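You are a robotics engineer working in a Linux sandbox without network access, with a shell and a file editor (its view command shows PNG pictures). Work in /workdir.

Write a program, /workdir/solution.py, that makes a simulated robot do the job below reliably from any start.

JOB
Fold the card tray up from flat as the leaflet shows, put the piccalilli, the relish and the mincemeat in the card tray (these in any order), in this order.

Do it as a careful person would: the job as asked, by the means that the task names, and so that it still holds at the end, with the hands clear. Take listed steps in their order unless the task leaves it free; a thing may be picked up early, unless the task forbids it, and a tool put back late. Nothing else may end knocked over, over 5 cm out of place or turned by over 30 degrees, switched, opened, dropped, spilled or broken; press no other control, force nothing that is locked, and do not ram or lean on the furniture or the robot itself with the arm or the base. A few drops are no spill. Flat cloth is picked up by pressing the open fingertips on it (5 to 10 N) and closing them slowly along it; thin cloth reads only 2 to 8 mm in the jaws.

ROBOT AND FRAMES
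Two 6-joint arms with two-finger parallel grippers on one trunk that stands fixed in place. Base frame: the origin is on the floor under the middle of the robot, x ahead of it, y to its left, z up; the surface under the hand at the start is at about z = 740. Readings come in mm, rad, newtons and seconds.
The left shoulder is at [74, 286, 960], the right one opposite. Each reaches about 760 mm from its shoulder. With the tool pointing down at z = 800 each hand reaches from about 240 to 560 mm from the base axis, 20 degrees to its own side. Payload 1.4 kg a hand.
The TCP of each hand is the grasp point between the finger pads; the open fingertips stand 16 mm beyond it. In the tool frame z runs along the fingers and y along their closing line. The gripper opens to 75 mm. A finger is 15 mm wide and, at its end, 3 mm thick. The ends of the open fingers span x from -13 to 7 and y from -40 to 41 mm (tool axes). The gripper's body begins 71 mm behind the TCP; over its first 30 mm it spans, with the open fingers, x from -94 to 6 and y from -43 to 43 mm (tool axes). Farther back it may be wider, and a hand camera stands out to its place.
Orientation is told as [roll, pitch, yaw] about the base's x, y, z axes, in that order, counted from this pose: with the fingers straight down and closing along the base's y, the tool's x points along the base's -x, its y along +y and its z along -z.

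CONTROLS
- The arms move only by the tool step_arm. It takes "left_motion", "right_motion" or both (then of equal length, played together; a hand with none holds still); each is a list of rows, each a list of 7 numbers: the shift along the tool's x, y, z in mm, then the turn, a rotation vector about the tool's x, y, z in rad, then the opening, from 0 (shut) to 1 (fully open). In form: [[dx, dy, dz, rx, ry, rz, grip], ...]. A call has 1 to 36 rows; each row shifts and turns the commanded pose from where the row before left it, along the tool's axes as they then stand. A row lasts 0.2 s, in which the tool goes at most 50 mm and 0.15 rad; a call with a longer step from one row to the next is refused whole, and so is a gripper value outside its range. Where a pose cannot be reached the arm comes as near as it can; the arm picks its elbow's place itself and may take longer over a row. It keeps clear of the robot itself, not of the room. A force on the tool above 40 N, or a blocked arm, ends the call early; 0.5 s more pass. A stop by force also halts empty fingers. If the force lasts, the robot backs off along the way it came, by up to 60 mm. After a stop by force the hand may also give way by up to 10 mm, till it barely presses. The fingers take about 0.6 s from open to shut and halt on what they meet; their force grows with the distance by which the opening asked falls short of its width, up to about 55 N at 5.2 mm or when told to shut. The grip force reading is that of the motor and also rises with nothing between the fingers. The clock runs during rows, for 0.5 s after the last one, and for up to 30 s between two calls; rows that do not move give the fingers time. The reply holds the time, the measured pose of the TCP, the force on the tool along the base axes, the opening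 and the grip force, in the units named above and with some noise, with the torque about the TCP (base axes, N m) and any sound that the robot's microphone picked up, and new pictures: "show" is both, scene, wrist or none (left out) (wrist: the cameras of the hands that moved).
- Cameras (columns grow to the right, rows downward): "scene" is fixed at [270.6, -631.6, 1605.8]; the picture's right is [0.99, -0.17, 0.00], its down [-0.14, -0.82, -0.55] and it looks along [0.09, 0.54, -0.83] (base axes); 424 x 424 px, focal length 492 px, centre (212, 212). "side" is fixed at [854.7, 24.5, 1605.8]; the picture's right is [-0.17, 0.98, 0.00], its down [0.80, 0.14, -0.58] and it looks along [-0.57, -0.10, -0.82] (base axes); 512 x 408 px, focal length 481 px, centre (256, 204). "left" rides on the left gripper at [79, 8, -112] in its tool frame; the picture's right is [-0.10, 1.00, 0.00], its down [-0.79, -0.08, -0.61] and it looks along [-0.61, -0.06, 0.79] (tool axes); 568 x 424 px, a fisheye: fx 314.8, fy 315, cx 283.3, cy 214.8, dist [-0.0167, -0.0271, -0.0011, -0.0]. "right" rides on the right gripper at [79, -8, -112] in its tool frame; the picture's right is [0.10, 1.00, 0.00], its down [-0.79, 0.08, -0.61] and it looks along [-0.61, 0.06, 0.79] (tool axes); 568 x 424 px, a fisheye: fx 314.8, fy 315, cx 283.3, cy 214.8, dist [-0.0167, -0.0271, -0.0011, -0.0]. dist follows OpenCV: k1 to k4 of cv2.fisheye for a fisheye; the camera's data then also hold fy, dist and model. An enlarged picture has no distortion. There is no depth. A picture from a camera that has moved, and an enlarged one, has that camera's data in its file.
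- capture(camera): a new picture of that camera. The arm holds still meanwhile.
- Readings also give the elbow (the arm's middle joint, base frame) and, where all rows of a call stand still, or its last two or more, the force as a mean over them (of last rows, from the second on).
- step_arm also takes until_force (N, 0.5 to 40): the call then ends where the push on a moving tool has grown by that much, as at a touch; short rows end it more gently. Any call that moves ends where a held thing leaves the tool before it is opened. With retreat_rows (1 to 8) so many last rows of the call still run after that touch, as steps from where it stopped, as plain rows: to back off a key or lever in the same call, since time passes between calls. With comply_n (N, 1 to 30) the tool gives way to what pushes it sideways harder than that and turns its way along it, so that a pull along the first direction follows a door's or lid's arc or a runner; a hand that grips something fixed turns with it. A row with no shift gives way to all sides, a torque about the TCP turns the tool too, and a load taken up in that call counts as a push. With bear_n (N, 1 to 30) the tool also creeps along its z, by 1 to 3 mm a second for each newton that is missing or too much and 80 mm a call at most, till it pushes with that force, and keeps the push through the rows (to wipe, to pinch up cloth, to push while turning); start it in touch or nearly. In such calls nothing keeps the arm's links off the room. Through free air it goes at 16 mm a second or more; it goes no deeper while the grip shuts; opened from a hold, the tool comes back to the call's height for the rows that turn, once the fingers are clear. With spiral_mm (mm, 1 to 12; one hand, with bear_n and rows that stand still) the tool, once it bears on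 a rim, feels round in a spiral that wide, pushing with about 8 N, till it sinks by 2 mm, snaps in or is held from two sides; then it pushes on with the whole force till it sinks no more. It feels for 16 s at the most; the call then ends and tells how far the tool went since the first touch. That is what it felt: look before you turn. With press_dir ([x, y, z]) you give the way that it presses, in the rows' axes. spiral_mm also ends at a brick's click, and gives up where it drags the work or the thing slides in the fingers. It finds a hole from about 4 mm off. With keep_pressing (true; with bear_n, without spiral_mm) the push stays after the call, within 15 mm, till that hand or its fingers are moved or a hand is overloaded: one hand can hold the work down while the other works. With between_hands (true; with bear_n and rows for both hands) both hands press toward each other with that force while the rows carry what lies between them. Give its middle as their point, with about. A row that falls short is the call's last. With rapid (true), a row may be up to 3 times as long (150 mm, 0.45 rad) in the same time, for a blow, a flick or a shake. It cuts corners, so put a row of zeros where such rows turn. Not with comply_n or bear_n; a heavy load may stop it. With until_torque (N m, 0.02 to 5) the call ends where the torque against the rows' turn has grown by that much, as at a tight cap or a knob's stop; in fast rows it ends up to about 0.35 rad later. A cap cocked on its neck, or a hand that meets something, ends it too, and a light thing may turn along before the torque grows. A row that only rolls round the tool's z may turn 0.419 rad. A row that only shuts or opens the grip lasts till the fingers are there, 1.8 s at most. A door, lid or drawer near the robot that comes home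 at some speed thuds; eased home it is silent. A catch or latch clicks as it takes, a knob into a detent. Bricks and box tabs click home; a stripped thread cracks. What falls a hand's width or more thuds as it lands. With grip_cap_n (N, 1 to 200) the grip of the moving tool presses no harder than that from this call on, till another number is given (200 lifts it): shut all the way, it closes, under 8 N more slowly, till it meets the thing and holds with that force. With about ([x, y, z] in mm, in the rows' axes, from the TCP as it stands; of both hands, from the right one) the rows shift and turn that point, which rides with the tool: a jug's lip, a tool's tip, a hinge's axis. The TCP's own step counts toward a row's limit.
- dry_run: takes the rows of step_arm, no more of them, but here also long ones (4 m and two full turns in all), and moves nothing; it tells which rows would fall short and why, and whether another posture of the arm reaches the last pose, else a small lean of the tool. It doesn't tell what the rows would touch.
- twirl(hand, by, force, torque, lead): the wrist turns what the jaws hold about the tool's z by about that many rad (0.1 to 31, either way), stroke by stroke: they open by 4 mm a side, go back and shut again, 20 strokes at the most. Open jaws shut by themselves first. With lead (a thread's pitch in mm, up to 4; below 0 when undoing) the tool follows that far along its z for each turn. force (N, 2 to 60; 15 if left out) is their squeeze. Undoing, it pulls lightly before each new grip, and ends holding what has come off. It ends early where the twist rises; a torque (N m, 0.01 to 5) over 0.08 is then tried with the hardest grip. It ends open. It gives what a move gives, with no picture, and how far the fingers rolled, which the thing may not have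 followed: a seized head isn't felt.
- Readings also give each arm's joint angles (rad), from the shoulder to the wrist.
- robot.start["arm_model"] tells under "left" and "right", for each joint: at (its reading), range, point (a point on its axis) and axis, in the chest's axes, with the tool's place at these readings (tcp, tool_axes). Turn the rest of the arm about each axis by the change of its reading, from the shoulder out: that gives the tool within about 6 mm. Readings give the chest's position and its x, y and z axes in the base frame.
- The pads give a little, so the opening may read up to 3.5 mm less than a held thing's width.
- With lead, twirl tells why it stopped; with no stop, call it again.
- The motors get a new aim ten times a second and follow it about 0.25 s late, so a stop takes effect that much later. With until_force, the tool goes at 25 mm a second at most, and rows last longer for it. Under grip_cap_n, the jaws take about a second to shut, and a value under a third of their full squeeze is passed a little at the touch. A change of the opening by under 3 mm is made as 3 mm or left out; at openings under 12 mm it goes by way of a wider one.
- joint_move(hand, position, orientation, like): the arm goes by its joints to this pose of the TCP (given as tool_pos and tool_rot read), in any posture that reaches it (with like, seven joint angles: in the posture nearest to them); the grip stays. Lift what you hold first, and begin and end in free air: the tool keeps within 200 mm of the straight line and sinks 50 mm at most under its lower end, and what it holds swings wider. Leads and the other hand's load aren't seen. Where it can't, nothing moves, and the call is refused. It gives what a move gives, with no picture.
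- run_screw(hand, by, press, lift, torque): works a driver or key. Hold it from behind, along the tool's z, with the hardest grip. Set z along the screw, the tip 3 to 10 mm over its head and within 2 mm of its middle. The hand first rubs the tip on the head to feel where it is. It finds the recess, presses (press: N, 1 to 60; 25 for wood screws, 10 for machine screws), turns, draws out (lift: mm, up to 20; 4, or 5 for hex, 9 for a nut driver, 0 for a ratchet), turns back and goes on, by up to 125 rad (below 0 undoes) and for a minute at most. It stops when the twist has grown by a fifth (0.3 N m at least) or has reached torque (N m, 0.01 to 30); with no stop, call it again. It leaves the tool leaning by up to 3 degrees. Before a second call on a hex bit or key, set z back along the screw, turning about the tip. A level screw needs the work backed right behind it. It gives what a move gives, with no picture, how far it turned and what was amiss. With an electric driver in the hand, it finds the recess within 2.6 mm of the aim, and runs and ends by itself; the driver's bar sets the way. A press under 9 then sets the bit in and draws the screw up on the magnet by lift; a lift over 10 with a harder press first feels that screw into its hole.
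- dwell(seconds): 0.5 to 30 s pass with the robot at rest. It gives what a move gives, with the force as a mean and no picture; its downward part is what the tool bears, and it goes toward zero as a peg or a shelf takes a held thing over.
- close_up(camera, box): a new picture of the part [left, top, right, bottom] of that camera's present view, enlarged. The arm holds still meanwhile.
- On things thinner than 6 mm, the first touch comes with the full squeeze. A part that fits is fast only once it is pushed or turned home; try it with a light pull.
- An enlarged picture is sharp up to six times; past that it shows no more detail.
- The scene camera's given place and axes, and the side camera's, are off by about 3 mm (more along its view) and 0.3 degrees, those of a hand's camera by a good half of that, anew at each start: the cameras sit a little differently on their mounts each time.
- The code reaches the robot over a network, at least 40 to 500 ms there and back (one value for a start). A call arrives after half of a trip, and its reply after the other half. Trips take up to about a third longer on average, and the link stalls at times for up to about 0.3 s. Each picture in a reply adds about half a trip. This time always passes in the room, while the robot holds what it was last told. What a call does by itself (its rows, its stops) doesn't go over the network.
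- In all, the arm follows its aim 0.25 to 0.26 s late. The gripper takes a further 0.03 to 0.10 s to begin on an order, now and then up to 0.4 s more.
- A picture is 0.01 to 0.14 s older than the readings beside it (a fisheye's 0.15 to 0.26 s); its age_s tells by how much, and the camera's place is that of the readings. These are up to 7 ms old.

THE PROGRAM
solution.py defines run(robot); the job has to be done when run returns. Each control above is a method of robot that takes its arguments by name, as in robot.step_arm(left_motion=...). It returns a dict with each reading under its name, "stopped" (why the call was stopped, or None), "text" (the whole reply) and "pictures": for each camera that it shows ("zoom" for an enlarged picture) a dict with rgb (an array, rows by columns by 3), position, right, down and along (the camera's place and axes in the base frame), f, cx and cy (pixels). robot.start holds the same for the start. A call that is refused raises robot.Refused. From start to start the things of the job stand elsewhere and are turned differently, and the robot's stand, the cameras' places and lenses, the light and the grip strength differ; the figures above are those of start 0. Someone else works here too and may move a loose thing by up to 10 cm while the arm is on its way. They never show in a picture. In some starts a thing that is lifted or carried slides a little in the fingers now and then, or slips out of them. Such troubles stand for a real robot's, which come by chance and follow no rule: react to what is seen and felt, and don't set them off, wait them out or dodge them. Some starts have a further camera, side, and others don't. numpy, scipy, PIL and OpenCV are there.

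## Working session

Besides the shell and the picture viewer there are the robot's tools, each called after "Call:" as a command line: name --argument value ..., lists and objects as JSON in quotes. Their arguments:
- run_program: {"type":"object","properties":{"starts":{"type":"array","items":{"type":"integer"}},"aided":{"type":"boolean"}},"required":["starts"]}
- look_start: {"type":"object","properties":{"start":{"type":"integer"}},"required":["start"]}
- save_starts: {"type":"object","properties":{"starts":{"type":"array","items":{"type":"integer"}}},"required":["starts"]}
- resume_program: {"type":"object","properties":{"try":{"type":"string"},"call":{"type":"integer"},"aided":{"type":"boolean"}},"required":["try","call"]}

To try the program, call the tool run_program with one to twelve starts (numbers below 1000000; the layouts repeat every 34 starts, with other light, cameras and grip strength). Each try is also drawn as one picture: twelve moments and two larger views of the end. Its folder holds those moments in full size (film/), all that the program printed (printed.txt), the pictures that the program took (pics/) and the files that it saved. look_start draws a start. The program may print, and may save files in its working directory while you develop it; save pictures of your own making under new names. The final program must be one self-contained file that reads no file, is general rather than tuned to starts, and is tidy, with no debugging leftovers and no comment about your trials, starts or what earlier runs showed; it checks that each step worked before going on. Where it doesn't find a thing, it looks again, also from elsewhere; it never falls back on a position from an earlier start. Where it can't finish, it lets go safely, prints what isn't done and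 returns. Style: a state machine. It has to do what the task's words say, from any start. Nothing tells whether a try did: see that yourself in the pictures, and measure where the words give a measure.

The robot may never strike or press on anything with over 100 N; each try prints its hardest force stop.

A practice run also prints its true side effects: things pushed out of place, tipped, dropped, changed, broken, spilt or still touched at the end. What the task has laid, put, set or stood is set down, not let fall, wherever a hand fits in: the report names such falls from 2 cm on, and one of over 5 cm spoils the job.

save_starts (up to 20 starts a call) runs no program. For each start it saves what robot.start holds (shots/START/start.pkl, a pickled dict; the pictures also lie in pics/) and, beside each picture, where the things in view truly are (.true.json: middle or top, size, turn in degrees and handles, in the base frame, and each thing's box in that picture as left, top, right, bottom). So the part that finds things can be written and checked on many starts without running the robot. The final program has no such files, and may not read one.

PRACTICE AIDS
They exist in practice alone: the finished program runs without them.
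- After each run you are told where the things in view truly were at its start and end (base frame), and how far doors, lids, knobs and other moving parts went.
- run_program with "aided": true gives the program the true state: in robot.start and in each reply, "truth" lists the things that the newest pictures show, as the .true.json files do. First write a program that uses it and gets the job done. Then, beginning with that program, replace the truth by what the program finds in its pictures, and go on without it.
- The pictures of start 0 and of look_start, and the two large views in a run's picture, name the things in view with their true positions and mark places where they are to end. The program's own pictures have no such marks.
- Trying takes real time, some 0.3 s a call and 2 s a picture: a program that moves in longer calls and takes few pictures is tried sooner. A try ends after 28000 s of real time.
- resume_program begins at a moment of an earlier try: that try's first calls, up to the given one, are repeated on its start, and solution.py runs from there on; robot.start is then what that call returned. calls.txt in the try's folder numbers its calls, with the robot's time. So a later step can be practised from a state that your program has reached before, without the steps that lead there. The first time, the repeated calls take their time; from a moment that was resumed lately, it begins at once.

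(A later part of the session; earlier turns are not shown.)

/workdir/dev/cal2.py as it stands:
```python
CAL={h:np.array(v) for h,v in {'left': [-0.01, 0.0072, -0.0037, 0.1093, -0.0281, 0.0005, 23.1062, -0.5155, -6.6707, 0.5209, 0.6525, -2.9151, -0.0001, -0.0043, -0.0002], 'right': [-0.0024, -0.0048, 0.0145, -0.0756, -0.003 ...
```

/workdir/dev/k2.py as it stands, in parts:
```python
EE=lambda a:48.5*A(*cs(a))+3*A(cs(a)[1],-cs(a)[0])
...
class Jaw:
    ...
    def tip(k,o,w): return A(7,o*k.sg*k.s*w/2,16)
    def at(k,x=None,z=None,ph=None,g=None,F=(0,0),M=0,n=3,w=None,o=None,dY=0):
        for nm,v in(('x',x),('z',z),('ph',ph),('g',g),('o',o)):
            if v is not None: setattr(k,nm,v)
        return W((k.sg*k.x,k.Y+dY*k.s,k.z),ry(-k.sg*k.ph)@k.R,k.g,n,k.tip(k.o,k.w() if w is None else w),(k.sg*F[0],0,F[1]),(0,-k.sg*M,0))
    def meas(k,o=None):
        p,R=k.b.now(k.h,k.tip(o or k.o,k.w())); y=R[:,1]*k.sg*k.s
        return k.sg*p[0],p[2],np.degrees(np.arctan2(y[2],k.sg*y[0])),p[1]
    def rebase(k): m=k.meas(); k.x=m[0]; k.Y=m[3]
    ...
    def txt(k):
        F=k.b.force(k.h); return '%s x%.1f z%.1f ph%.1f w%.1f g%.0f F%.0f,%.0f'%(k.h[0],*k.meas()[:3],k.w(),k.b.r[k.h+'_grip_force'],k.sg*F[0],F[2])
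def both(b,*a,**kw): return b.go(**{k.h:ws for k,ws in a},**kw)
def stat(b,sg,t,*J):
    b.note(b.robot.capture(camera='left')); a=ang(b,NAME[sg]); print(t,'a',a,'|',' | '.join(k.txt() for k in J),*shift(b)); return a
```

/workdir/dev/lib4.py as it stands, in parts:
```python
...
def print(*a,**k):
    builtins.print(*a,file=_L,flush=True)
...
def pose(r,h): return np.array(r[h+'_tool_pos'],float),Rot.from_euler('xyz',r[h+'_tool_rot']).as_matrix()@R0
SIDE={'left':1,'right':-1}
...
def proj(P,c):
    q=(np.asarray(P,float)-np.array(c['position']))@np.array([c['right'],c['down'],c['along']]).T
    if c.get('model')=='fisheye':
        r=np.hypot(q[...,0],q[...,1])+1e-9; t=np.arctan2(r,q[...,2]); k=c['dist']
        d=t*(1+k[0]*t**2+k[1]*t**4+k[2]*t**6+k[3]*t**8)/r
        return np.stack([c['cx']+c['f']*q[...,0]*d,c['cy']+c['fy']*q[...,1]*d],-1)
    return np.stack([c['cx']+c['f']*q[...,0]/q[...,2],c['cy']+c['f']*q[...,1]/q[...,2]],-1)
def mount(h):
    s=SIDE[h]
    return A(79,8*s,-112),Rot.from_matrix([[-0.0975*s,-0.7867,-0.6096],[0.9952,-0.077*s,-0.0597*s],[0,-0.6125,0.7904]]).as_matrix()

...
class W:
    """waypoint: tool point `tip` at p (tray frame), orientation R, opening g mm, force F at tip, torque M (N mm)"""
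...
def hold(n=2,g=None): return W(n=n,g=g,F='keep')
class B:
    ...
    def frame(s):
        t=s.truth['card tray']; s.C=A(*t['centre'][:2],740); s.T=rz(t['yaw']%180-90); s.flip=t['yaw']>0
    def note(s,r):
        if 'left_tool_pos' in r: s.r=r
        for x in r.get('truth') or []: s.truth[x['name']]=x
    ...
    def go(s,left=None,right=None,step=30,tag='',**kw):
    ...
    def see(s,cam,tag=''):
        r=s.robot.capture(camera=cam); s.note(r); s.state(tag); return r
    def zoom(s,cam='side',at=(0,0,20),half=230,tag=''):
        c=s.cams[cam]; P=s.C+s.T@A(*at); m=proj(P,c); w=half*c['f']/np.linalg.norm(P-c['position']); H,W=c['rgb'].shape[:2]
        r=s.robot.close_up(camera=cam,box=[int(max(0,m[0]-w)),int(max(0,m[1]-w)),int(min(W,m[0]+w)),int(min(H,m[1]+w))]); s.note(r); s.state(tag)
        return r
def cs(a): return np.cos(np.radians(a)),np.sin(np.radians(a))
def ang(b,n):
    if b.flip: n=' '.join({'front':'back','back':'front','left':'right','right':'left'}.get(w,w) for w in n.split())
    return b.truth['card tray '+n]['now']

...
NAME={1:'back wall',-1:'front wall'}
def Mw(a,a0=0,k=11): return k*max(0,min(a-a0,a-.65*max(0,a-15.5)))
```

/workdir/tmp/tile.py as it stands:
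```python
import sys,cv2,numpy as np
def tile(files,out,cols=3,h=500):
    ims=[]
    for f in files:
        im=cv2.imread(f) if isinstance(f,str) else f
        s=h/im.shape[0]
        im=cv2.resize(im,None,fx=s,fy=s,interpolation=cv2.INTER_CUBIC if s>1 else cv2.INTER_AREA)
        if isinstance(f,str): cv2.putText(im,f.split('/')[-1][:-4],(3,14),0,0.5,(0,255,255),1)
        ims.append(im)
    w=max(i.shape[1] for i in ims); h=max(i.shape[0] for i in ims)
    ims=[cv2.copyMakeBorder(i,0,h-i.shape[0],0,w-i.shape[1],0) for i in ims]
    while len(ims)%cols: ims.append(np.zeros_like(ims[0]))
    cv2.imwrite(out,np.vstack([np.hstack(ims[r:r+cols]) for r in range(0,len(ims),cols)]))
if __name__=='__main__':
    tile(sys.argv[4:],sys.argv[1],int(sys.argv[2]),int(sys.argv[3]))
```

Call:
resume_program --try "032_start2" --call 5 --aided true

```text
start 2: the program ran to its end; ended at 27 s after 8 calls; force stops 0; side effects: fete tray is still touched; picture: runs/039_start2/film.png
truly, at the start (base frame, mm): card tray middle [433.0, -54.0, 741.0], turned 94.0 degrees; piccalilli middle [446.0, 307.0, 775.0], turned -116.0 degrees; card tray inside top [429.0, -54.0, 743.0], turned 94.0 degrees; relish middle [494.0, -391.0, 775.0], turned -99.0 degrees; mincemeat middle [315.0, -364.0, 775.0], turned -59.0 degrees; card tray right back ear middle [345.0, 75.0, 741.0], turned to -0.0 degrees (shut 90.0, open 0.0); card tray back wall middle [353.0, -60.0, 741.0], turned to -0.0 degrees (shut 90.0, open 0.0); card tray right outer wall middle [424.0, 83.0, 741.0], turned to 0.0 degrees (shut 90.0, open 0.0); card tray right wall top middle [422.0, 110.0, 741.0], turned to -0.0 degrees (shut 90.0, open 0.0); card tray right inner wall middle [420.0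, 137.0, 741.0], turned to -0.0 degrees (shut 90.0, open 0.0); card tray left back ear middle [363.0, -194.0, 741.0], turned to 0.0 degrees (shut 90.0, open 0.0); card tray left inner wall middle [446.0, -245.0, 741.0], turned to -0.0 degrees (shut 90.0, open 0.0); card tray right front ear middle [503.0, 85.0, 741.0], turned to 0.0 degrees (shut 90.0, open 0.0); card tray left wall top middle [445.0, -219.0, 741.0], turned to -0.0 degrees (shut 90.0, open 0.0); card tray left outer wall middle [443.0, -191.0, 741.0], turned to 0.0 degrees (shut 90.0, open 0.0); card tray front wall middle [514.0, -49.0, 741.0], turned to -0.0 degrees (shut 90.0, open 0.0)
truly, at the end (base frame, mm): card tray middle [375.0, 3.0, 742.0], turned 98.0 degrees; piccalilli middle [446.0, 307.0, 775.0], turned -116.0 degrees; card tray inside top [371.0, 3.0, 743.0], turned 98.0 degrees; relish middle [494.0, -391.0, 775.0], turned -99.0 degrees; mincemeat middle [315.0, -364.0, 775.0], turned -59.0 degrees; card tray right back ear middle [279.0, 126.0, 742.0], turned to 0.1 degrees (shut 90.0, open 0.0); card tray left outer wall middle [393.0, -133.0, 742.0], turned to 0.0 degrees (shut 90.0, open 0.0); card tray left back ear middle [314.0, -141.0, 742.0], turned to 0.0 degrees (shut 90.0, open 0.0); card tray left wall top middle [396.0, -160.0, 742.0], turned to -0.0 degrees (shut 90.0, open 0.0); card tray right outer wall middle [357.0, 139.0, 742.0], turned to 0.0 degrees (shut 90.0, open 0.0); card tray right wall top middle [353.0, 167.0, 742.0], turned to 0.0 degrees (shut 90.0, open 0.0); card tray back wall middle [295.0, -8.0, 742.0], turned to 0.0 degrees (shut 90.0, open 0.0); card tray left inner wall middle [400.0, -187.0, 742.0], turned to -0.0 degrees (shut 90.0,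 open 0.0); card tray left front ear middle [471.0, -120.0, 742.0], turned to 0.0 degrees (shut 90.0, open 0.0); card tray right inner wall middle [350.0, 193.0, 742.0], turned to 0.0 degrees (shut 90.0, open 0.0); card tray front wall middle [455.0, 14.0, 742.0], turned to 0.1 degrees (shut 90.0, open 0.0)
truly, parts that move: card tray right back ear turns from 90 (shut) to 0 (open) degrees: -0 at the start, -0 to 0.1 on the way, 0.1 at the end; card tray back wall turns from 90 (shut) to 0 (open) degrees: -0 at the start, -0 to 0.2 on the way, 0 at the end; card tray right outer wall turns from 90 (shut) to 0 (open) degrees: 0 at the start, 0 to 0 on the way, 0 at the end; card tray right wall top turns from 90 (shut) to 0 (open) degrees: -0 at the start, -0 to -0 on the way, 0 at the end; card tray right inner wall turns from 90 (shut) to 0 (open) degrees: -0 at the start, -0 to -0 on the way, 0 at the end; card tray left back ear turns from 90 (shut) to 0 (open) degrees: 0 at the start, 0 to 0 on the way, 0 at the end; card tray left inner wall turns from 90 (shut) to 0 (open) degrees: -0 at the start, -0 to -0 on the way, -0 at the end; card tray right front ear turns from 90 (shut) to 0 (open) degrees: 0 at the start, 0 to 0.1 on the way, 0.1 at the end
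```

```bash
cd /workdir; d=$(ls -d runs/*|tail -1); cat $d/log.txt | cut -c1-170; tail -3 $d/printed.txt
```

```text
land a 0.2 | r x110.0 z-0.1 ph-5.3 w75.0 g0 F1,-1 | l x50.0 z3.2 ph2.7 w75.0 g0 F0,-16 [0. 0.] 91.0 0
  TEXT ["left hand out of reach, approached as far as the arm can: row 7 (row 7: the arm would meet the robot's body; short by 4.0 mm and 0.017 rad)"]
```

```bash
cd /workdir
cat > dev/e22.py <<'E'
def wall(b,sg,ha,t0=-2.6,cap=10):
    b.frame(); P=Jaw(b,sg,ha); Q=Jaw(b,sg,'left' if ha=='right' else 'right'); st=lambda t:stat(b,sg,t,P,Q); N=17
    b.go(**{h:[W((sg*30,190*SIDE[h],110))] for h in SIDE})
    both(b,*[(k,[k.at(35,70,0,75,w=75,dY=50)]) for k in(P,Q)])
    both(b,*[(k,[k.at(z=30,ph=-1,w=75),k.at(z=6,w=75),k.at(z=-3,w=75),hold()]) for k in(P,Q)]); st('land')
    for k in(P,Q): k.rebase(); k.z0=k.z=k.meas()[1]
    both(b,(P,[P.at(ph=t0,F=(0,-N)),hold()]),(Q,[Q.at(ph=-.5,F=(0,-N)),hold()])); st('tilt')
    P.go(hold(1,10),hold(6),grip_cap_n=cap); P.g=10; st('shut'); P.rebase()
    P.go(P.at(ph=2.6,F=(0,-N+2),M=130,n=4),hold(1)); a=st('lift')
    if a>3:
      for it in range(4):
        if it:
            w=min(75,EE(a)[0]+22); x=min(52,56.5+EE(a)[0]+6-w)
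            Q.go(Q.at(x,12,0,w,w=w),Q.at(z=-3,w=w),hold()); Q.rebase(); Q.go(Q.at(z=Q.z0,F=(0,-N)),hold()); st('land')
        Q.go(hold(1,0),hold(6),grip_cap_n=11 if a<30 else 25); Q.g=0; Q.rebase(); a=st('shut')
        P.go(hold(1,75),hold(2)); P.g=75; a=st('free')
        if Q.w()<15 or a<3: break
        P.go(P.at(z=12,n=2),P.at(ph=0,w=75))
        a0=a; p0=Q.meas()[2]
        for ph in((5,10),(7,14,20),(8,16,24),(10,20))[it]:
            Q.go(Q.at(ph=p0+ph,z=Q.z0+3*cs(ph)[1],F=(0,-N+2),M=Mw(a0+ph*1.2,0,13)),hold(1)); a=st('rot')
            if a<a0: break
        if a<a0: break
        P,Q=Q,P
    b.zoom('side',(sg*70,0,20),200)
    both(b,(P,[hold(1,60),hold(2),P.at(z=80,ph=0,g=60)]),(Q,[hold(1,75),hold(2),Q.at(z=80,ph=0,g=75)])); st('rel')
def run(robot):
    b=B(robot,CAL,(3.1,3.4)); b.frame()
    wall(b,1,'left'); wall(b,-1,'right')
E
cat dev/lib4.py dev/cal2.py dev/k2.py dev/e22.py > solution.py
```

```text
(no output)
```

Call:
resume_program --try "032_start2" --call 5 --aided true

```text
start 2: the program ran to its end; ended at 54 s after 22 calls; force stops 0; side effects: fete tray is still touched; picture: runs/040_start2/film.png
truly, at the start (base frame, mm): card tray middle [433.0, -54.0, 741.0], turned 94.0 degrees; piccalilli middle [446.0, 307.0, 775.0], turned -116.0 degrees; card tray inside top [429.0, -54.0, 743.0], turned 94.0 degrees; relish middle [494.0, -391.0, 775.0], turned -99.0 degrees; mincemeat middle [315.0, -364.0, 775.0], turned -59.0 degrees; card tray right back ear middle [345.0, 75.0, 741.0], turned to -0.0 degrees (shut 90.0, open 0.0); card tray back wall middle [353.0, -60.0, 741.0], turned to -0.0 degrees (shut 90.0, open 0.0); card tray right outer wall middle [424.0, 83.0, 741.0], turned to 0.0 degrees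 (shut 90.0, open 0.0); card tray right wall top middle [422.0, 110.0, 741.0], turned to -0.0 degrees (shut 90.0, open 0.0); card tray right inner wall middle [420.0, 137.0, 741.0], turned to -0.0 degrees (shut 90.0, open 0.0); card tray left back ear middle [363.0, -194.0, 741.0], turned to 0.0 degrees (shut 90.0, open 0.0); card tray left inner wall middle [446.0, -245.0, 741.0], turned to -0.0 degrees (shut 90.0, open 0.0); card tray right front ear middle [503.0, 85.0, 741.0], turned to 0.0 degrees (shut 90.0, open 0.0); card tray left wall top middle [445.0, -219.0, 741.0], turned to -0.0 degrees (shut 90.0, open 0.0); card tray left outer wall middle [443.0, -191.0, 741.0], turned to 0.0 degrees (shut 90.0, open 0.0); card tray front wall middle [514.0, -49.0, 741.0], turned to -0.0 degrees (shut 90.0, open 0.0)
truly, at the end (base frame, mm): card tray middle [368.0, -6.0, 741.0], turned 90.0 degrees; piccalilli middle [446.0, 307.0, 775.0], turned -116.0 degrees; card tray inside top [364.0, -6.0, 743.0], turned 90.0 degrees; relish middle [494.0, -391.0, 775.0], turned -99.0 degrees; mincemeat middle [315.0, -364.0, 775.0], turned -59.0 degrees; card tray left front ear middle [449.0, -139.0, 742.0], turned to 0.0 degrees (shut 90.0, open 0.0); card tray right front ear middle [446.0, 130.0, 742.0], turned to 0.1 degrees (shut 90.0, open 0.0); card tray left outer wall middle [369.0, -143.0, 742.0], turned to 0.0 degrees (shut 90.0, open 0.0); card tray front wall middle [449.0, -5.0, 742.0], turned to 0.3 degrees (shut 90.0, open 0.0); card tray right outer wall middle [367.0, 132.0, 742.0], turned to 0.0 degrees (shut 90.0, open 0.0); card tray left wall top middle [370.0, -170.0, 742.0], turned to -0.0 degrees (shut 90.0, open 0.0); card tray right wall top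 middle [367.0, 159.0, 742.0], turned to 0.0 degrees (shut 90.0, open 0.0); card tray left inner wall middle [370.0, -197.0, 742.0], turned to -0.0 degrees (shut 90.0, open 0.0); card tray right inner wall middle [367.0, 186.0, 742.0], turned to 0.0 degrees (shut 90.0, open 0.0); card tray left back ear middle [290.0, -141.0, 742.0], turned to 0.0 degrees (shut 90.0, open 0.0); card tray right back ear middle [288.0, 128.0, 742.0], turned to 0.1 degrees (shut 90.0, open 0.0)
truly, parts that move: card tray right back ear turns from 90 (shut) to 0 (open) degrees: -0 at the start, -0 to 0.1 on the way, 0.1 at the end; card tray back wall turns from 90 (shut) to 0 (open) degrees: -0 at the start, -0 to 0.2 on the way, 0.2 at the end; card tray right outer wall turns from 90 (shut) to 0 (open) degrees: 0 at the start, 0 to 0 on the way, 0 at the end; card tray right wall top turns from 90 (shut) to 0 (open) degrees: -0 at the start, -0 to -0 on the way, 0 at the end; card tray right inner wall turns from 90 (shut) to 0 (open) degrees: -0 at the start, -0 to -0 on the way, 0 at the end; card tray left back ear turns from 90 (shut) to 0 (open) degrees: 0 at the start, 0 to 0 on the way, 0 at the end; card tray left inner wall turns from 90 (shut) to 0 (open) degrees: -0 at the start, -0 to -0 on the way, -0 at the end; card tray right front ear turns from 90 (shut) to 0 (open) degrees: 0 at the start, 0 to 0.1 on the way, 0.1 at the end
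```

```bash
cd /workdir; d=$(ls -d runs/*|tail -1); cat $d/log.txt | cut -c1-170; tail -3 $d/printed.txt
```

```text
land a 0.1 | l x35.1 z2.4 ph-0.8 w75.0 g0 F-0,-4 | r x34.0 z2.0 ph-1.4 w75.0 g0 F2,-2 [0. 0.] 91.0 0
tilt a 0.1 | l x33.9 z1.7 ph-2.3 w75.0 g0 F2,-15 | r x37.2 z2.7 ph0.2 w75.0 g0 F-1,-15 [0. 0.] 91.0 0
shut a 0.5 | l x46.5 z1.7 ph-1.7 w59.2 g8 F-1,-15 | r x36.2 z2.5 ph0.1 w75.0 g0 F0,-15 [ 1. -0.] 91.0 0
lift a 5.4 | l x47.3 z2.7 ph2.6 w59.0 g7 F-3,-13 | r x36.5 z2.7 ph0.1 w75.0 g0 F-0,-15 [ 1. -0.] 91.0 0
shut a 5.5 | l x46.6 z2.3 ph2.8 w59.0 g6 F-2,-11 | r x38.3 z2.6 ph-0.1 w68.0 g8 F-1,-15 [ 1. -0.] 91.0 0
free a 5.5 | l x46.7 z2.5 ph4.8 w74.5 g0 F-3,-14 | r x37.9 z2.5 ph-0.2 w67.8 g8 F-0,-14 [ 1. -0.] 91.0 0
rot a 0.3 | l x43.7 z14.4 ph0.1 w75.0 g0 F4,-2 | r x41.0 z3.9 ph5.1 w66.5 g11 F-3,-16 [ 1. -0.] 91.0 0
  ==   [ 1. -0.  1.] 91.0 0
  TEXT ["right hand out of reach, approached as far as the arm can: row 1 (row 1: the arm can't take that pose from this posture; short by 0.0 mm and 0.052 rad"]
```

```bash
cd /workdir; cat > dev/e23.py <<'E'
def wall(b,sg,ha,t0=-2.3,cap=10,cap2=20,N=19):
    b.frame(); P=Jaw(b,sg,ha); Q=Jaw(b,sg,'left' if ha=='right' else 'right'); st=lambda t,*J:stat(b,sg,t,*J)
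    b.go(**{h:[W((sg*30,190*SIDE[h],110))] for h in SIDE})
    both(b,*[(k,[k.at(35,70,0,75,w=75,dY=50)]) for k in(P,Q)])
    both(b,*[(k,[k.at(z=30,ph=-1,w=75),k.at(z=6,w=75),k.at(z=-3,w=75),hold()]) for k in(P,Q)])
    for k in(P,Q): k.rebase(); k.z0=k.z=k.meas()[1]
    both(b,(P,[P.at(ph=t0,F=(0,-N)),hold()]),(Q,[Q.at(ph=-1,F=(0,-N)),hold()])); st('tilt',P,Q)
    P.go(hold(1,10),hold(6),grip_cap_n=cap); P.g=10; P.rebase()
    P.go(P.at(ph=2.6,F=(0,-N+2),M=130,n=4),hold(1)); a=st('lift',P)
    if a>3:
        Q.go(hold(1,0),hold(6),grip_cap_n=cap2); Q.g=0; Q.rebase(); a=st('shut',Q)
        P.go(hold(1,75),hold(2)); P.g=75; a0=st('free',Q)
        P.go(P.at(z=12,n=2),P.at(ph=0,w=75)); p0=Q.meas()[2]
        for ph in(1.5,3,4.5,6,8,10,13,16,20,24,28,33):
            Q.go(Q.at(ph=p0+ph,z=Q.z0+3*cs(ph)[1],F=(0,-N+2),M=Mw(a0+ph*1.3,0,13),n=2),hold(1)); t=Q.txt(); a=st('rot %.2f'%b.r[Q.h+'_wrist_torque'][1],Q)
            if a<a0: print('before',t); break
    both(b,(P,[P.at(z=80,ph=0,g=75)]),(Q,[Q.at(ph=0,z=5),hold(1,75),hold(2),Q.at(z=80,ph=0,g=75)])); return st('rel')
def run(robot):
    b=B(robot,CAL,(3.1,3.4)); b.frame()
    for c in(20,30):
        if wall(b,-1,'right',cap2=c)>5: break
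E
cat dev/lib4.py dev/cal2.py dev/k2.py dev/e23.py > solution.py
```

```text
(no output)
```

Call:
resume_program --try "032_start2" --call 5 --aided true

```text
start 2: the program crashed; ended at 107 s after 58 calls; force stops 0; side effects: fete tray back is still touched; picture: runs/041_start2/film.png
truly, at the start (base frame, mm): card tray middle [433.0, -54.0, 741.0], turned 94.0 degrees; piccalilli middle [446.0, 307.0, 775.0], turned -116.0 degrees; card tray inside top [429.0, -54.0, 743.0], turned 94.0 degrees; relish middle [494.0, -391.0, 775.0], turned -99.0 degrees; mincemeat middle [315.0, -364.0, 775.0], turned -59.0 degrees; card tray right back ear middle [345.0, 75.0, 741.0], turned to -0.0 degrees (shut 90.0, open 0.0); card tray back wall middle [353.0, -60.0, 741.0], turned to -0.0 degrees (shut 90.0, open 0.0); card tray right outer wall middle [424.0, 83.0, 741.0], turned to 0.0 degrees (shut 90.0, open 0.0); card tray right wall top middle [422.0, 110.0, 741.0], turned to -0.0 degrees (shut 90.0, open 0.0); card tray right inner wall middle [420.0, 137.0, 741.0], turned to -0.0 degrees (shut 90.0, open 0.0); card tray left back ear middle [363.0, -194.0, 741.0], turned to 0.0 degrees (shut 90.0, open 0.0); card tray left inner wall middle [446.0, -245.0, 741.0], turned to -0.0 degrees (shut 90.0, open 0.0); card tray right front ear middle [503.0, 85.0, 741.0], turned to 0.0 degrees (shut 90.0, open 0.0); card tray left wall top middle [445.0, -219.0, 741.0], turned to -0.0 degrees (shut 90.0, open 0.0); card tray left outer wall middle [443.0, -191.0, 741.0], turned to 0.0 degrees (shut 90.0, open 0.0); card tray front wall middle [514.0, -49.0, 741.0], turned to -0.0 degrees (shut 90.0, open 0.0)
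truly, at the end (base frame, mm): card tray middle [352.0, -1.0, 742.0], turned 91.0 degrees; piccalilli middle [446.0, 307.0, 775.0], turned -116.0 degrees; card tray inside top [348.0, -1.0, 743.0], turned 91.0 degrees; relish middle [494.0, -391.0, 775.0], turned -99.0 degrees; mincemeat middle [315.0, -364.0, 775.0], turned -59.0 degrees; card tray right back ear middle [270.0, 132.0, 742.0], turned to 0.8 degrees (shut 90.0, open 0.0); card tray left back ear middle [276.0, -137.0, 742.0], turned to 0.1 degrees (shut 90.0, open 0.0); card tray left outer wall middle [355.0, -138.0, 742.0], turned to 0.0 degrees (shut 90.0, open 0.0); card tray right outer wall middle [349.0, 136.0, 742.0], turned to 0.1 degrees (shut 90.0, open 0.0); card tray left wall top middle [356.0, -166.0, 742.0], turned to -0.0 degrees (shut 90.0, open 0.0); card tray right wall top middle [349.0, 164.0, 742.0], turned to 0.0 degrees (shut 90.0, open 0.0); card tray back wall middle [272.0, -3.0, 741.0], turned to -0.0 degrees (shut 90.0, open 0.0); card tray left inner wall middle [356.0, -193.0, 742.0], turned to -0.0 degrees (shut 90.0, open 0.0); card tray right inner wall middle [348.0, 191.0, 742.0], turned to 0.0 degrees (shut 90.0, open 0.0); card tray left front ear middle [434.0, -134.0, 742.0], turned to 0.0 degrees (shut 90.0, open 0.0); card tray right front ear middle [429.0, 135.0, 742.0], turned to 0.1 degrees (shut 90.0, open 0.0)
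truly, parts that move: card tray right back ear turns from 90 (shut) to 0 (open) degrees: -0 at the start, -0 to 0.8 on the way, 0.8 at the end; card tray back wall turns from 90 (shut) to 0 (open) degrees: -0 at the start, -0 to 7.1 on the way, -0 at the end; card tray right outer wall turns from 90 (shut) to 0 (open) degrees: 0 at the start, 0 to 0.1 on the way, 0.1 at the end; card tray right wall top turns from 90 (shut) to 0 (open) degrees: -0 at the start, -0 to -0 on the way, 0 at the end; card tray right inner wall turns from 90 (shut) to 0 (open) degrees: -0 at the start, -0 to -0 on the way, 0 at the end; card tray left back ear turns from 90 (shut) to 0 (open) degrees: 0 at the start, 0 to 0.1 on the way, 0.1 at the end; card tray left inner wall turns from 90 (shut) to 0 (open) degrees: -0 at the start, -0 to -0 on the way, -0 at the end; card tray right front ear turns from 90 (shut) to 0 (open) degrees: 0 at the start, 0 to 0.1 on the way, 0.1 at the end
Traceback (most recent call last):
  File "solution.py", line 199, in run
    if wall(b,-1,'right',cap2=c)>5: break
       ~~~~^^^^^^^^^^^^^^^^^^^^^
  File "solution.py", line 195, in wall
    both(b,(P,[P.at(z=80,ph=0,g=75)]),(Q,[Q.at(ph=0,z=5),hold(1,75),hold(2),Q.at(z=80,ph=0,g=75)])); return st('rel')
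    ~~~~^^^^^^^^^^^^^^^^^^^^^^^^^^^^^^^^^^^^^^^^^^^^^^^^^^^^^^^^^^^^^^^^^^^^^^^^^^^^^^^^^^^^^^^^^^^
  File "solution.py", line 176, in both
    def both(b,*a,**kw): return b.go(**{k.h:ws for k,ws in a},**kw)
                                ~~~~^^^^^^^^^^^^^^^^^^^^^^^^^^^^^^^
  File "solution.py", line 104, in go
    r=s.robot.step_arm(**{h+'_motion':[x[0] for x in v[i:i+36]] for h,v in rows.items()},**kw); s.note(r)
Refused: row 4 steps farther than a row can; nothing moved
```

```bash
cd /workdir; d=$(ls -d runs/*|tail -1); cat $d/log.txt | cut -c1-170; tail -3 $d/printed.txt
```

```text
tilt a 0.2 | r x35.5 z3.1 ph-2.3 w74.8 g0 F2,-15 | l x37.1 z1.9 ph-0.5 w75.0 g0 F3,-11 [0. 0.] 91.0 0
lift a 5.9 | r x47.3 z2.1 ph2.8 w60.0 g6 F-1,-12 [-1.  0.] 91.0 0
shut a 6.8 | l x63.4 z1.8 ph1.8 w44.2 g16 F0,-18 [-1.  0.] 91.0 0
free a 7.0 | l x63.0 z1.9 ph2.0 w44.0 g16 F0,-19 [-1.  0.] 91.0 0
rot -0.12 a 0.0 | l x71.9 z2.4 ph4.2 w33.8 g0 F-0,-11 [-5.  3.] 92.0 0
before l x71.9 z2.4 ph4.2 w33.8 g0 F-0,-11
rel a -0.0 |  [-10.   5.] 93.0 0
tilt a 0.0 | r x36.2 z2.7 ph-1.9 w75.0 g0 F0,-14 | l x38.0 z2.4 ph-0.5 w75.0 g0 F2,-11 [-1.  0.] 93.0 0
lift a 6.5 | r x40.6 z2.1 ph3.0 w68.0 g8 F-1,-12 [-1.  1.] 92.0 0
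shut a -0.0 | l x86.3 z2.6 ph2.4 w0.0 g27 F0,-16 [-8.  0.] 91.0 0
free a -0.0 | l x86.2 z2.7 ph2.4 w0.0 g27 F0,-16 [-8.  0.] 91.0 0
rot -0.03 a -0.0 | l x86.6 z2.6 ph3.3 w0.0 g27 F-1,-10 [-8.  0.] 91.0 0
rot 0.00 a -0.0 | l x86.4 z2.7 ph4.5 w0.0 g27 F-1,-10 [-8.  0.] 91.0 0
rot -0.01 a -0.0 | l x86.8 z2.7 ph6.4 w0.0 g27 F-1,-11 [-8.  0.] 91.0 0
rot 0.02 a -0.0 | l x86.1 z2.8 ph7.7 w0.0 g27 F-1,-11 [-8.  0.] 91.0 0
rot 0.05 a -0.0 | l x85.9 z2.6 ph9.5 w0.0 g27 F-1,-14 [-8.  0.] 91.0 0
rot 0.06 a -0.0 | l x86.2 z2.8 ph11.7 w0.0 g27 F-1,-13 [-8.  0.] 91.0 0
rot 0.17 a -0.0 | l x84.6 z2.7 ph14.4 w0.0 g27 F0,-12 [-8.  0.] 91.0 0
rot 0.08 a -0.0 | l x86.4 z2.8 ph17.7 w0.0 g27 F-2,-12 [-8.  0.] 91.0 0
rot 0.11 a -0.0 | l x86.9 z3.0 ph21.4 w0.0 g27 F-2,-14 [-8.  0.] 91.0 0
rot 0.13 a -0.0 | l x87.4 z3.8 ph25.9 w0.0 g27 F-3,-14 [-8.  0.] 91.0 0
rot 0.18 a -0.0 | l x87.7 z4.1 ph30.1 w0.0 g26 F-3,-15 [-8.  0.] 91.0 0
rot 0.18 a -0.0 | l x88.4 z4.8 ph35.3 w0.0 g27 F-4,-15 [-8.  0.] 91.0 0
Refused: row 4 steps farther than a row can; nothing moved
```

```bash
cd /workdir
cat > dev/e24.py <<'E'
def stroke(k,a0,w0,w1,a1,n,N,H,e=0):
    ws=[]; z00=k.z0-3
    for i in range(1,n+1):
        w=w0+(w1-w0)*i/n; a=a0+(a1-a0)*i/n; zo=max(0,48.5*cs(a)[1]-e); ph=np.degrees(np.arcsin((zo-3)/w))
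        x=56.5+48.5*cs(a)[0]+k.dx-w*cs(ph)[0]
        ws.append(k.at(x,k.z0+3*cs(max(ph,0))[1],ph,w,F=(-H,-N),M=Mw(a,0,13)-H*zo,n=1,w=w))
    return ws
def trial(b,sg,hs,N,H,a1,n,w1,lean):
    b.frame(); J=[Jaw(b,sg,h,100 if len(hs)>1 else 30,lean) for h in hs]; st=lambda t:stat(b,sg,t,*J); a0=ang(b,NAME[sg])
    b.go(**{h:[W((sg*30,(190 if h in hs else 250)*SIDE[h],110))] for h in SIDE})
    both(b,*[(k,[k.at(34,70,0,75,w=75,dY=50)]) for k in J])
    both(b,*[(k,[k.at(z=30,ph=-1,w=75),k.at(z=6,w=75),k.at(z=-3,w=75),hold()]) for k in J],grip_cap_n=200)
    for k in J: k.rebase(); k.z0=k.z=k.meas()[1]; k.dx=0
    both(b,*[(k,[k.at(ph=-2.5,F=(0,-N)),hold()]) for k in J])
    both(b,*[(k,[k.at(g=67,x=38,w=67,F=(-H,-N),n=2),hold()]) for k in J]); st('contact')
    for k in J: k.dx=k.meas(1)[0]-105
    both(b,*[(k,stroke(k,0,67,w1,a1,n,N,H)) for k in J]); a=st('stroke')
    both(b,*[(k,[k.at(ph=k.ph/2,F=(0,-N/2)),k.at(ph=0,z=8,g=70),k.at(z=70,g=75)]) for k in J]); b.see('left','rel')
    return ang(b,NAME[sg])
def run(robot):
    b=B(robot,CAL,(3.1,3.4)); b.frame()
    for hs,N,H,a1,n,w1,lean in((['left'],24,0,20,5,52,0),(['left'],24,6,20,5,52,0),(['right'],24,6,28,6,49,0),(['left','right'],24,5,28,6,49,13)):
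        print(hs,N,H,a1)
        if trial(b,-1,hs,N,H,a1,n,w1,lean)>5: break
E
cat dev/lib4.py dev/cal2.py dev/k2.py dev/e24.py > solution.py
```

```text
(no output)
```

Call:
resume_program --try "032_start2" --call 5 --aided true

```text
start 2: the program ran to its end; ended at 87 s after 43 calls; force stops 0; side effects: none; picture: runs/042_start2/film.png
truly, at the start (base frame, mm): card tray middle [433.0, -54.0, 741.0], turned 94.0 degrees; piccalilli middle [446.0, 307.0, 775.0], turned -116.0 degrees; card tray inside top [429.0, -54.0, 743.0], turned 94.0 degrees; relish middle [494.0, -391.0, 775.0], turned -99.0 degrees; mincemeat middle [315.0, -364.0, 775.0], turned -59.0 degrees; card tray right back ear middle [345.0, 75.0, 741.0], turned to -0.0 degrees (shut 90.0, open 0.0); card tray back wall middle [353.0, -60.0, 741.0], turned to -0.0 degrees (shut 90.0, open 0.0); card tray right outer wall middle [424.0, 83.0, 741.0], turned to 0.0 degrees (shut 90.0, open 0.0); card tray right wall top middle [422.0, 110.0, 741.0], turned to -0.0 degrees (shut 90.0, open 0.0); card tray right inner wall middle [420.0, 137.0, 741.0], turned to -0.0 degrees (shut 90.0, open 0.0); card tray left back ear middle [363.0, -194.0, 741.0], turned to 0.0 degrees (shut 90.0, open 0.0); card tray left inner wall middle [446.0, -245.0, 741.0], turned to -0.0 degrees (shut 90.0, open 0.0); card tray right front ear middle [503.0, 85.0, 741.0], turned to 0.0 degrees (shut 90.0, open 0.0); card tray left wall top middle [445.0, -219.0, 741.0], turned to -0.0 degrees (shut 90.0, open 0.0); card tray left outer wall middle [443.0, -191.0, 741.0], turned to 0.0 degrees (shut 90.0, open 0.0); card tray front wall middle [514.0, -49.0, 741.0], turned to -0.0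 degrees (shut 90.0, open 0.0)
truly, at the end (base frame, mm): card tray middle [389.0, -2.0, 741.0], turned 92.0 degrees; piccalilli middle [446.0, 307.0, 775.0], turned -116.0 degrees; card tray inside top [385.0, -3.0, 743.0], turned 92.0 degrees; relish middle [494.0, -391.0, 775.0], turned -99.0 degrees; mincemeat middle [315.0, -364.0, 775.0], turned -59.0 degrees; card tray left back ear middle [314.0, -139.0, 742.0], turned to 0.1 degrees (shut 90.0, open 0.0); card tray right back ear middle [305.0, 129.0, 742.0], turned to 0.2 degrees (shut 90.0, open 0.0); card tray back wall middle [308.0, -5.0, 742.0], turned to 0.0 degrees (shut 90.0, open 0.0); card tray right outer wall middle [385.0, 135.0, 742.0], turned to 0.3 degrees (shut 90.0, open 0.0); card tray left outer wall middle [393.0, -140.0, 742.0], turned to 0.4 degrees (shut 90.0, open 0.0); card tray right wall top middle [384.0, 162.0, 742.0], turned to 0.0 degrees (shut 90.0, open 0.0); card tray left wall top middle [394.0, -167.0, 742.0], turned to -0.0 degrees (shut 90.0, open 0.0); card tray right inner wall middle [383.0, 189.0, 742.0], turned to 0.0 degrees (shut 90.0, open 0.0); card tray left inner wall middle [395.0, -194.0, 742.0], turned to -0.0 degrees (shut 90.0, open 0.0); card tray right front ear middle [464.0, 134.0, 742.0], turned to 0.1 degrees (shut 90.0, open 0.0); card tray left front ear middle [472.0, -134.0, 742.0], turned to 0.1 degrees (shut 90.0, open 0.0)
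truly, parts that move: card tray right back ear turns from 90 (shut) to 0 (open) degrees: -0 at the start, -0 to 0.3 on the way, 0.2 at the end; card tray back wall turns from 90 (shut) to 0 (open) degrees: -0 at the start, -0 to 1.2 on the way, 0 at the end; card tray right outer wall turns from 90 (shut) to 0 (open) degrees: 0 at the start, 0 to 0.4 on the way, 0.3 at the end; card tray right wall top turns from 90 (shut) to 0 (open) degrees: -0 at the start, -0 to -0 on the way, 0 at the end; card tray right inner wall turns from 90 (shut) to 0 (open) degrees: -0 at the start, -0 to -0 on the way, 0 at the end; card tray left back ear turns from 90 (shut) to 0 (open) degrees: 0 at the start, 0 to 0.1 on the way, 0.1 at the end; card tray left inner wall turns from 90 (shut) to 0 (open) degrees: -0 at the start, -0 to -0 on the way, -0 at the end; card tray right front ear turns from 90 (shut) to 0 (open) degrees: 0 at the start, 0 to 0.1 on the way, 0.1 at the end
```

```bash
cd /workdir; d=$(ls -d runs/*|tail -1); cat $d/log.txt | cut -c1-170; tail -1 $d/printed.txt
```

```text
['left'] 24 0 20
contact a -0.0 | l x37.9 z3.5 ph-1.9 w69.0 g9 F3,-19 [0. 0.] 91.0 0
stroke a 1.1 | l x48.1 z4.1 ph13.3 w52.0 g0 F0,-21 [-0. -1.] 91.0 0
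  == rel fw=1 [-0. -1.  1.] 91.0 0
['left'] 24 6 20
contact a 1.0 | l x36.7 z3.6 ph-2.4 w68.5 g8 F-6,-22 [0. 0.] 91.0 0
stroke a -0.0 | l x47.0 z4.5 ph13.2 w51.0 g0 F-8,-25 [ 6. -0.] 91.0 0
  == rel  [ 7. -0.  1.] 91.0 0
['right'] 24 6 28
contact a 0.0 | r x39.3 z4.8 ph-1.6 w69.5 g13 F-8,-22 [-1.  0.] 91.0 0
stroke a 1.2 | r x43.7 z7.9 ph19.7 w47.0 g0 F-8,-30 [8. 4.] 91.0 0
  == rel fw=1 [8. 4. 1.] 91.0 0
['left', 'right'] 24 5 28
contact a 1.0 | l x39.7 z2.3 ph-2.0 w68.0 g3 F-3,-18 | r x39.7 z2.0 ph-1.8 w68.0 g3 F-6,-17 [-1.  0.] 91.0 0
stroke a 0.0 | l x51.3 z3.1 ph21.9 w48.5 g0 F-4,-23 | r x53.6 z4.8 ph22.8 w50.0 g0 F-10,-27 [ 3. -0.] 92.0 0
  == rel  [4. 1. 1.] 92.0 0
```

```bash
cd /workdir; cat > dev/e25.py <<'E'
def zoomtip(b,k,o):
    h=k.h; p,R=pose(b.r,h); m,M=mount(h); c=dict(position=m,right=M[:,0],down=M[:,1],along=M[:,2],model='fisheye',f=314.8,fy=315,cx=283.3,cy=214.8,dist=[-.0167,-.0271,-.0011,0])
    u=proj(k.tip(o,k.w())-[0,0,3],c); r=b.robot.close_up(camera=h,box=[int(u[0]-32),int(u[1]-24),int(u[0]+32),int(u[1]+24)]); b.note(r)
def run(robot):
    b=B(robot,CAL,(3.1,3.4)); b.frame(); sg=-1; N=24
    k=Jaw(b,sg,'left',30,0)
    def st(t):
        zoomtip(b,k,1); a=ang(b,NAME[sg]); print(t,'a',a,k.txt(),'out %.1f %.1f'%k.meas(1)[:2],'T',b.r['left_wrist_torque'][1]); return a
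    b.go(right=[W((-30,-250,110))]); k.go(k.at(34,70,0,75,w=75,dY=50))
    k.go(k.at(z=30,ph=-1,w=75),k.at(z=6,w=75),k.at(z=-3,w=75),hold(),grip_cap_n=200)
    k.rebase(); k.z0=k.z=k.meas()[1]
    k.go(k.at(ph=-2.8,F=(0,-N)),hold()); st('tilt')
    k.go(hold(1,68),hold(2)); k.g=68; st('c68')
    k.go(hold(1,65),hold(2)); k.g=65; a=st('c65')
    for i,ph in enumerate((0,2,3.5,5,6.5,8,9.5,11,13,15,18,21)):
        k.rebase(); k.go(k.at(ph=ph,z=k.z0+3*cs(ph)[1],F=(-3,-N+2),M=Mw(a+2,0,13),n=2),hold(1)); a1=st('ph')
        if a1<a-1 and i>0: break
        a=a1
        if b.r['left_grip_force']<10:
            k.g-=3; k.go(hold(1,k.g),hold(2)); a=st('cl')
E
cat dev/lib4.py dev/cal2.py dev/k2.py dev/e25.py > solution.py
```

```text
(no output)
```

Call:
resume_program --try "032_start2" --call 5 --aided true

```text
start 2: the program ran to its end; ended at 45 s after 26 calls; force stops 0; side effects: fete tray is still touched; picture: runs/043_start2/film.png
truly, at the start (base frame, mm): card tray middle [433.0, -54.0, 741.0], turned 94.0 degrees; piccalilli middle [446.0, 307.0, 775.0], turned -116.0 degrees; card tray inside top [429.0, -54.0, 743.0], turned 94.0 degrees; relish middle [494.0, -391.0, 775.0], turned -99.0 degrees; mincemeat middle [315.0, -364.0, 775.0], turned -59.0 degrees; card tray right back ear middle [345.0, 75.0, 741.0], turned to -0.0 degrees (shut 90.0, open 0.0); card tray back wall middle [353.0, -60.0, 741.0], turned to -0.0 degrees (shut 90.0, open 0.0); card tray right outer wall middle [424.0, 83.0, 741.0], turned to 0.0 degrees (shut 90.0, open 0.0); card tray right wall top middle [422.0, 110.0, 741.0], turned to -0.0 degrees (shut 90.0, open 0.0); card tray right inner wall middle [420.0, 137.0, 741.0], turned to -0.0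 degrees (shut 90.0, open 0.0); card tray left back ear middle [363.0, -194.0, 741.0], turned to 0.0 degrees (shut 90.0, open 0.0); card tray left inner wall middle [446.0, -245.0, 741.0], turned to -0.0 degrees (shut 90.0, open 0.0); card tray right front ear middle [503.0, 85.0, 741.0], turned to 0.0 degrees (shut 90.0, open 0.0); card tray left wall top middle [445.0, -219.0, 741.0], turned to -0.0 degrees (shut 90.0, open 0.0); card tray left outer wall middle [443.0, -191.0, 741.0], turned to 0.0 degrees (shut 90.0, open 0.0); card tray front wall middle [514.0, -49.0, 741.0], turned to -0.0 degrees (shut 90.0, open 0.0)
truly, at the end (base frame, mm): card tray middle [371.0, -6.0, 741.0], turned 91.0 degrees; piccalilli middle [446.0, 307.0, 775.0], turned -116.0 degrees; card tray inside top [367.0, -6.0, 743.0], turned 91.0 degrees; relish middle [494.0, -391.0, 775.0], turned -99.0 degrees; mincemeat middle [315.0, -364.0, 775.0], turned -59.0 degrees; card tray back wall middle [291.0, -8.0, 742.0], turned to 0.5 degrees (shut 90.0, open 0.0); card tray right back ear middle [289.0, 126.0, 742.0], turned to 0.1 degrees (shut 90.0, open 0.0); card tray right outer wall middle [368.0, 131.0, 742.0], turned to 0.1 degrees (shut 90.0, open 0.0); card tray left inner wall middle [375.0, -198.0, 742.0], turned to -0.0 degrees (shut 90.0, open 0.0); card tray front wall middle [452.0, -5.0, 742.0], turned to 0.1 degrees (shut 90.0, open 0.0); card tray left wall top middle [375.0, -171.0, 742.0], turned to -0.0 degrees (shut 90.0, open 0.0); card tray left back ear middle [295.0, -142.0, 742.0], turned to 0.0 degrees (shut 90.0, open 0.0); card tray right wall top middle [368.0, 158.0, 742.0], turned to 0.0 degrees (shut 90.0, open 0.0); card tray left outer wall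 middle [374.0, -144.0, 742.0], turned to 0.1 degrees (shut 90.0, open 0.0); card tray right inner wall middle [367.0, 185.0, 742.0], turned to 0.0 degrees (shut 90.0, open 0.0); card tray right front ear middle [448.0, 130.0, 742.0], turned to 0.1 degrees (shut 90.0, open 0.0)
truly, parts that move: card tray right back ear turns from 90 (shut) to 0 (open) degrees: -0 at the start, -0 to 0.1 on the way, 0.1 at the end; card tray back wall turns from 90 (shut) to 0 (open) degrees: -0 at the start, -0 to 6.7 on the way, 0.5 at the end; card tray right outer wall turns from 90 (shut) to 0 (open) degrees: 0 at the start, 0 to 0.1 on the way, 0.1 at the end; card tray right wall top turns from 90 (shut) to 0 (open) degrees: -0 at the start, -0 to -0 on the way, 0 at the end; card tray right inner wall turns from 90 (shut) to 0 (open) degrees: -0 at the start, -0 to -0 on the way, 0 at the end; card tray left back ear turns from 90 (shut) to 0 (open) degrees: 0 at the start, 0 to 0 on the way, 0 at the end; card tray left inner wall turns from 90 (shut) to 0 (open) degrees: -0 at the start, -0 to -0 on the way, -0 at the end; card tray right front ear turns from 90 (shut) to 0 (open) degrees: 0 at the start, 0 to 0.1 on the way, 0.1 at the end
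```

```bash
cd /workdir; d=$(ls -d runs/*|tail -1); cat $d/log.txt | cut -c1-170; tail -1 $d/printed.txt; python3 tmp/tile.py tmp/a.png 4 280 $(ls $d/pics/*zoom*.png | head -12)
```

```text
tilt a 0.2 l x36.6 z2.9 ph-2.2 w75.0 g1 F3,-20 out 111.6 0.1 T -0.66
c68 a 0.1 l x38.2 z2.8 ph-2.5 w69.8 g10 F2,-21 out 108.0 -0.3 T -0.6
c65 a 0.5 l x41.1 z2.9 ph-2.4 w66.5 g8 F2,-22 out 107.5 0.1 T -0.73
ph a 2.4 l x39.8 z3.5 ph-0.7 w66.5 g9 F-2,-17 out 106.3 2.7 T -0.67
cl a 2.4 l x40.1 z4.1 ph-0.9 w64.0 g9 F-1,-20 out 104.1 3.1 T -0.62
ph a 5.5 l x40.2 z4.1 ph1.5 w64.0 g8 F-2,-20 out 104.2 5.8 T -0.68
cl a 5.4 l x44.1 z3.7 ph2.1 w60.5 g9 F-3,-19 out 104.5 5.9 T -0.69
ph a 6.7 l x45.0 z3.7 ph3.3 w60.5 g8 F-4,-19 out 105.4 7.2 T -0.7
cl a 6.1 l x44.8 z3.9 ph3.1 w58.0 g8 F-2,-21 out 102.7 7.0 T -0.54
ph a 0.5 l x46.4 z3.8 ph4.6 w56.2 g0 F-3,-19 out 102.5 8.3 T -0.47
```

View /workdir/tmp/a.png

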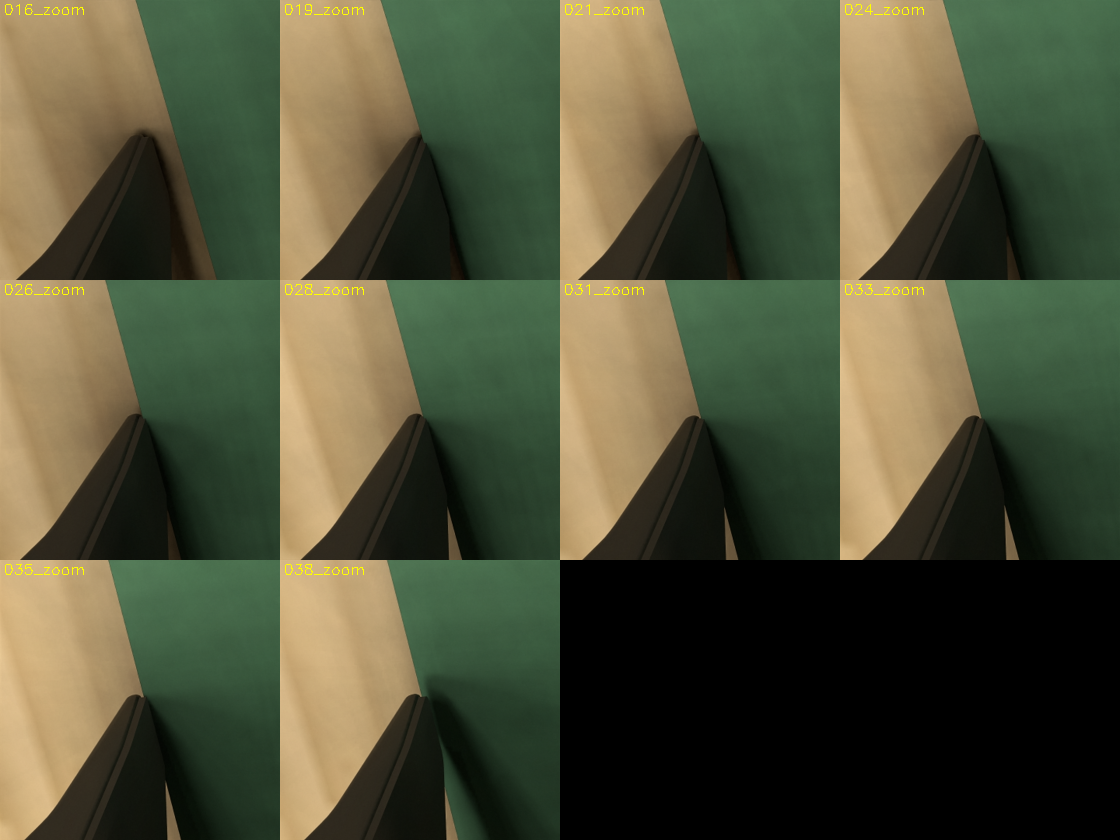

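```bash
cd /workdir
cat > dev/e26.py <<'E'
def setup(b,sg,N):
    b.frame(); J=[Jaw(b,sg,h) for h in('right','left')]
    b.go(**{h:[W((sg*30,190*SIDE[h],110))] for h in SIDE})
    both(b,*[(k,[k.at(34,70,0,75,w=75,dY=50)]) for k in J])
    both(b,*[(k,[k.at(z=30,ph=-1,w=75),k.at(z=6,w=75),k.at(z=-3,w=75),hold()]) for k in J],grip_cap_n=200)
    for k in J: k.rebase(); k.z0=k.z=k.meas()[1]
    return J
def tight(b,J,G=9,nmax=2):
    for i in range(nmax):
        T=[k for k in J if b.r[k.h+'_grip_force']<G]
        if not T: break
        for k in T: k.g-=3
        both(b,*[(k,[hold(1,k.g),hold(1)]) for k in T])
def climb(b,sg,J,phs,N,H,a):
    for ph in phs:
        for k in J: k.rebase()
        both(b,*[(k,[k.at(ph=ph,z=k.z0+3*cs(max(ph,0))[1],F=(-H,-N+2),M=Mw(a+3,0,17)/len(J),n=2),hold(1)]) for k in J]); a1=stat(b,sg,'ph',*J)
        if a1<a-1: return a1
        a=a1; tight(b,J,7,1)
    return a
def off(b,J): both(b,*[(k,[k.at(ph=k.ph/2,F=(0,-8)),k.at(ph=0,z=8,g=70),k.at(z=70,g=75)]) for k in J]); b.see('left','rel')
def run(robot):
    b=B(robot,CAL,(3.1,3.4)); b.frame(); sg=-1; N=24
    P,Q=J=setup(b,sg,N)
    both(b,(P,[P.at(ph=-2.8,F=(0,-N)),hold(1,68),hold(1)]),(Q,[Q.at(ph=-1,F=(0,-N)),hold()])); P.g=68; tight(b,[P],7)
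    a=climb(b,sg,[P],(2,),N,4,0)
    Q.go(hold(1,69),hold(2)); Q.g=69; tight(b,[Q],7); P.go(P.at(g=75,F=(0,-N)),hold(),P.at(z=12,n=2)); P.g=75; a=stat(b,sg,'handed',Q)
    if a>3: climb(b,sg,[Q],(1,3,5,7,9,12,15,19,23,27),N,5,a)
    off(b,J)
    if ang(b,NAME[sg])>5: sg=1
    J=setup(b,sg,N)
    both(b,*[(k,[k.at(ph=-2.8,F=(0,-N)),hold(1,68),hold(1)]) for k in J])
    for k in J: k.g=68
    tight(b,J,7); climb(b,sg,J,(-1,2,4,6,8,10,13,16,20,24),N,7,0); off(b,J)
E
cat dev/lib4.py dev/cal2.py dev/k2.py dev/e26.py > solution.py
```

```text
(no output)
```

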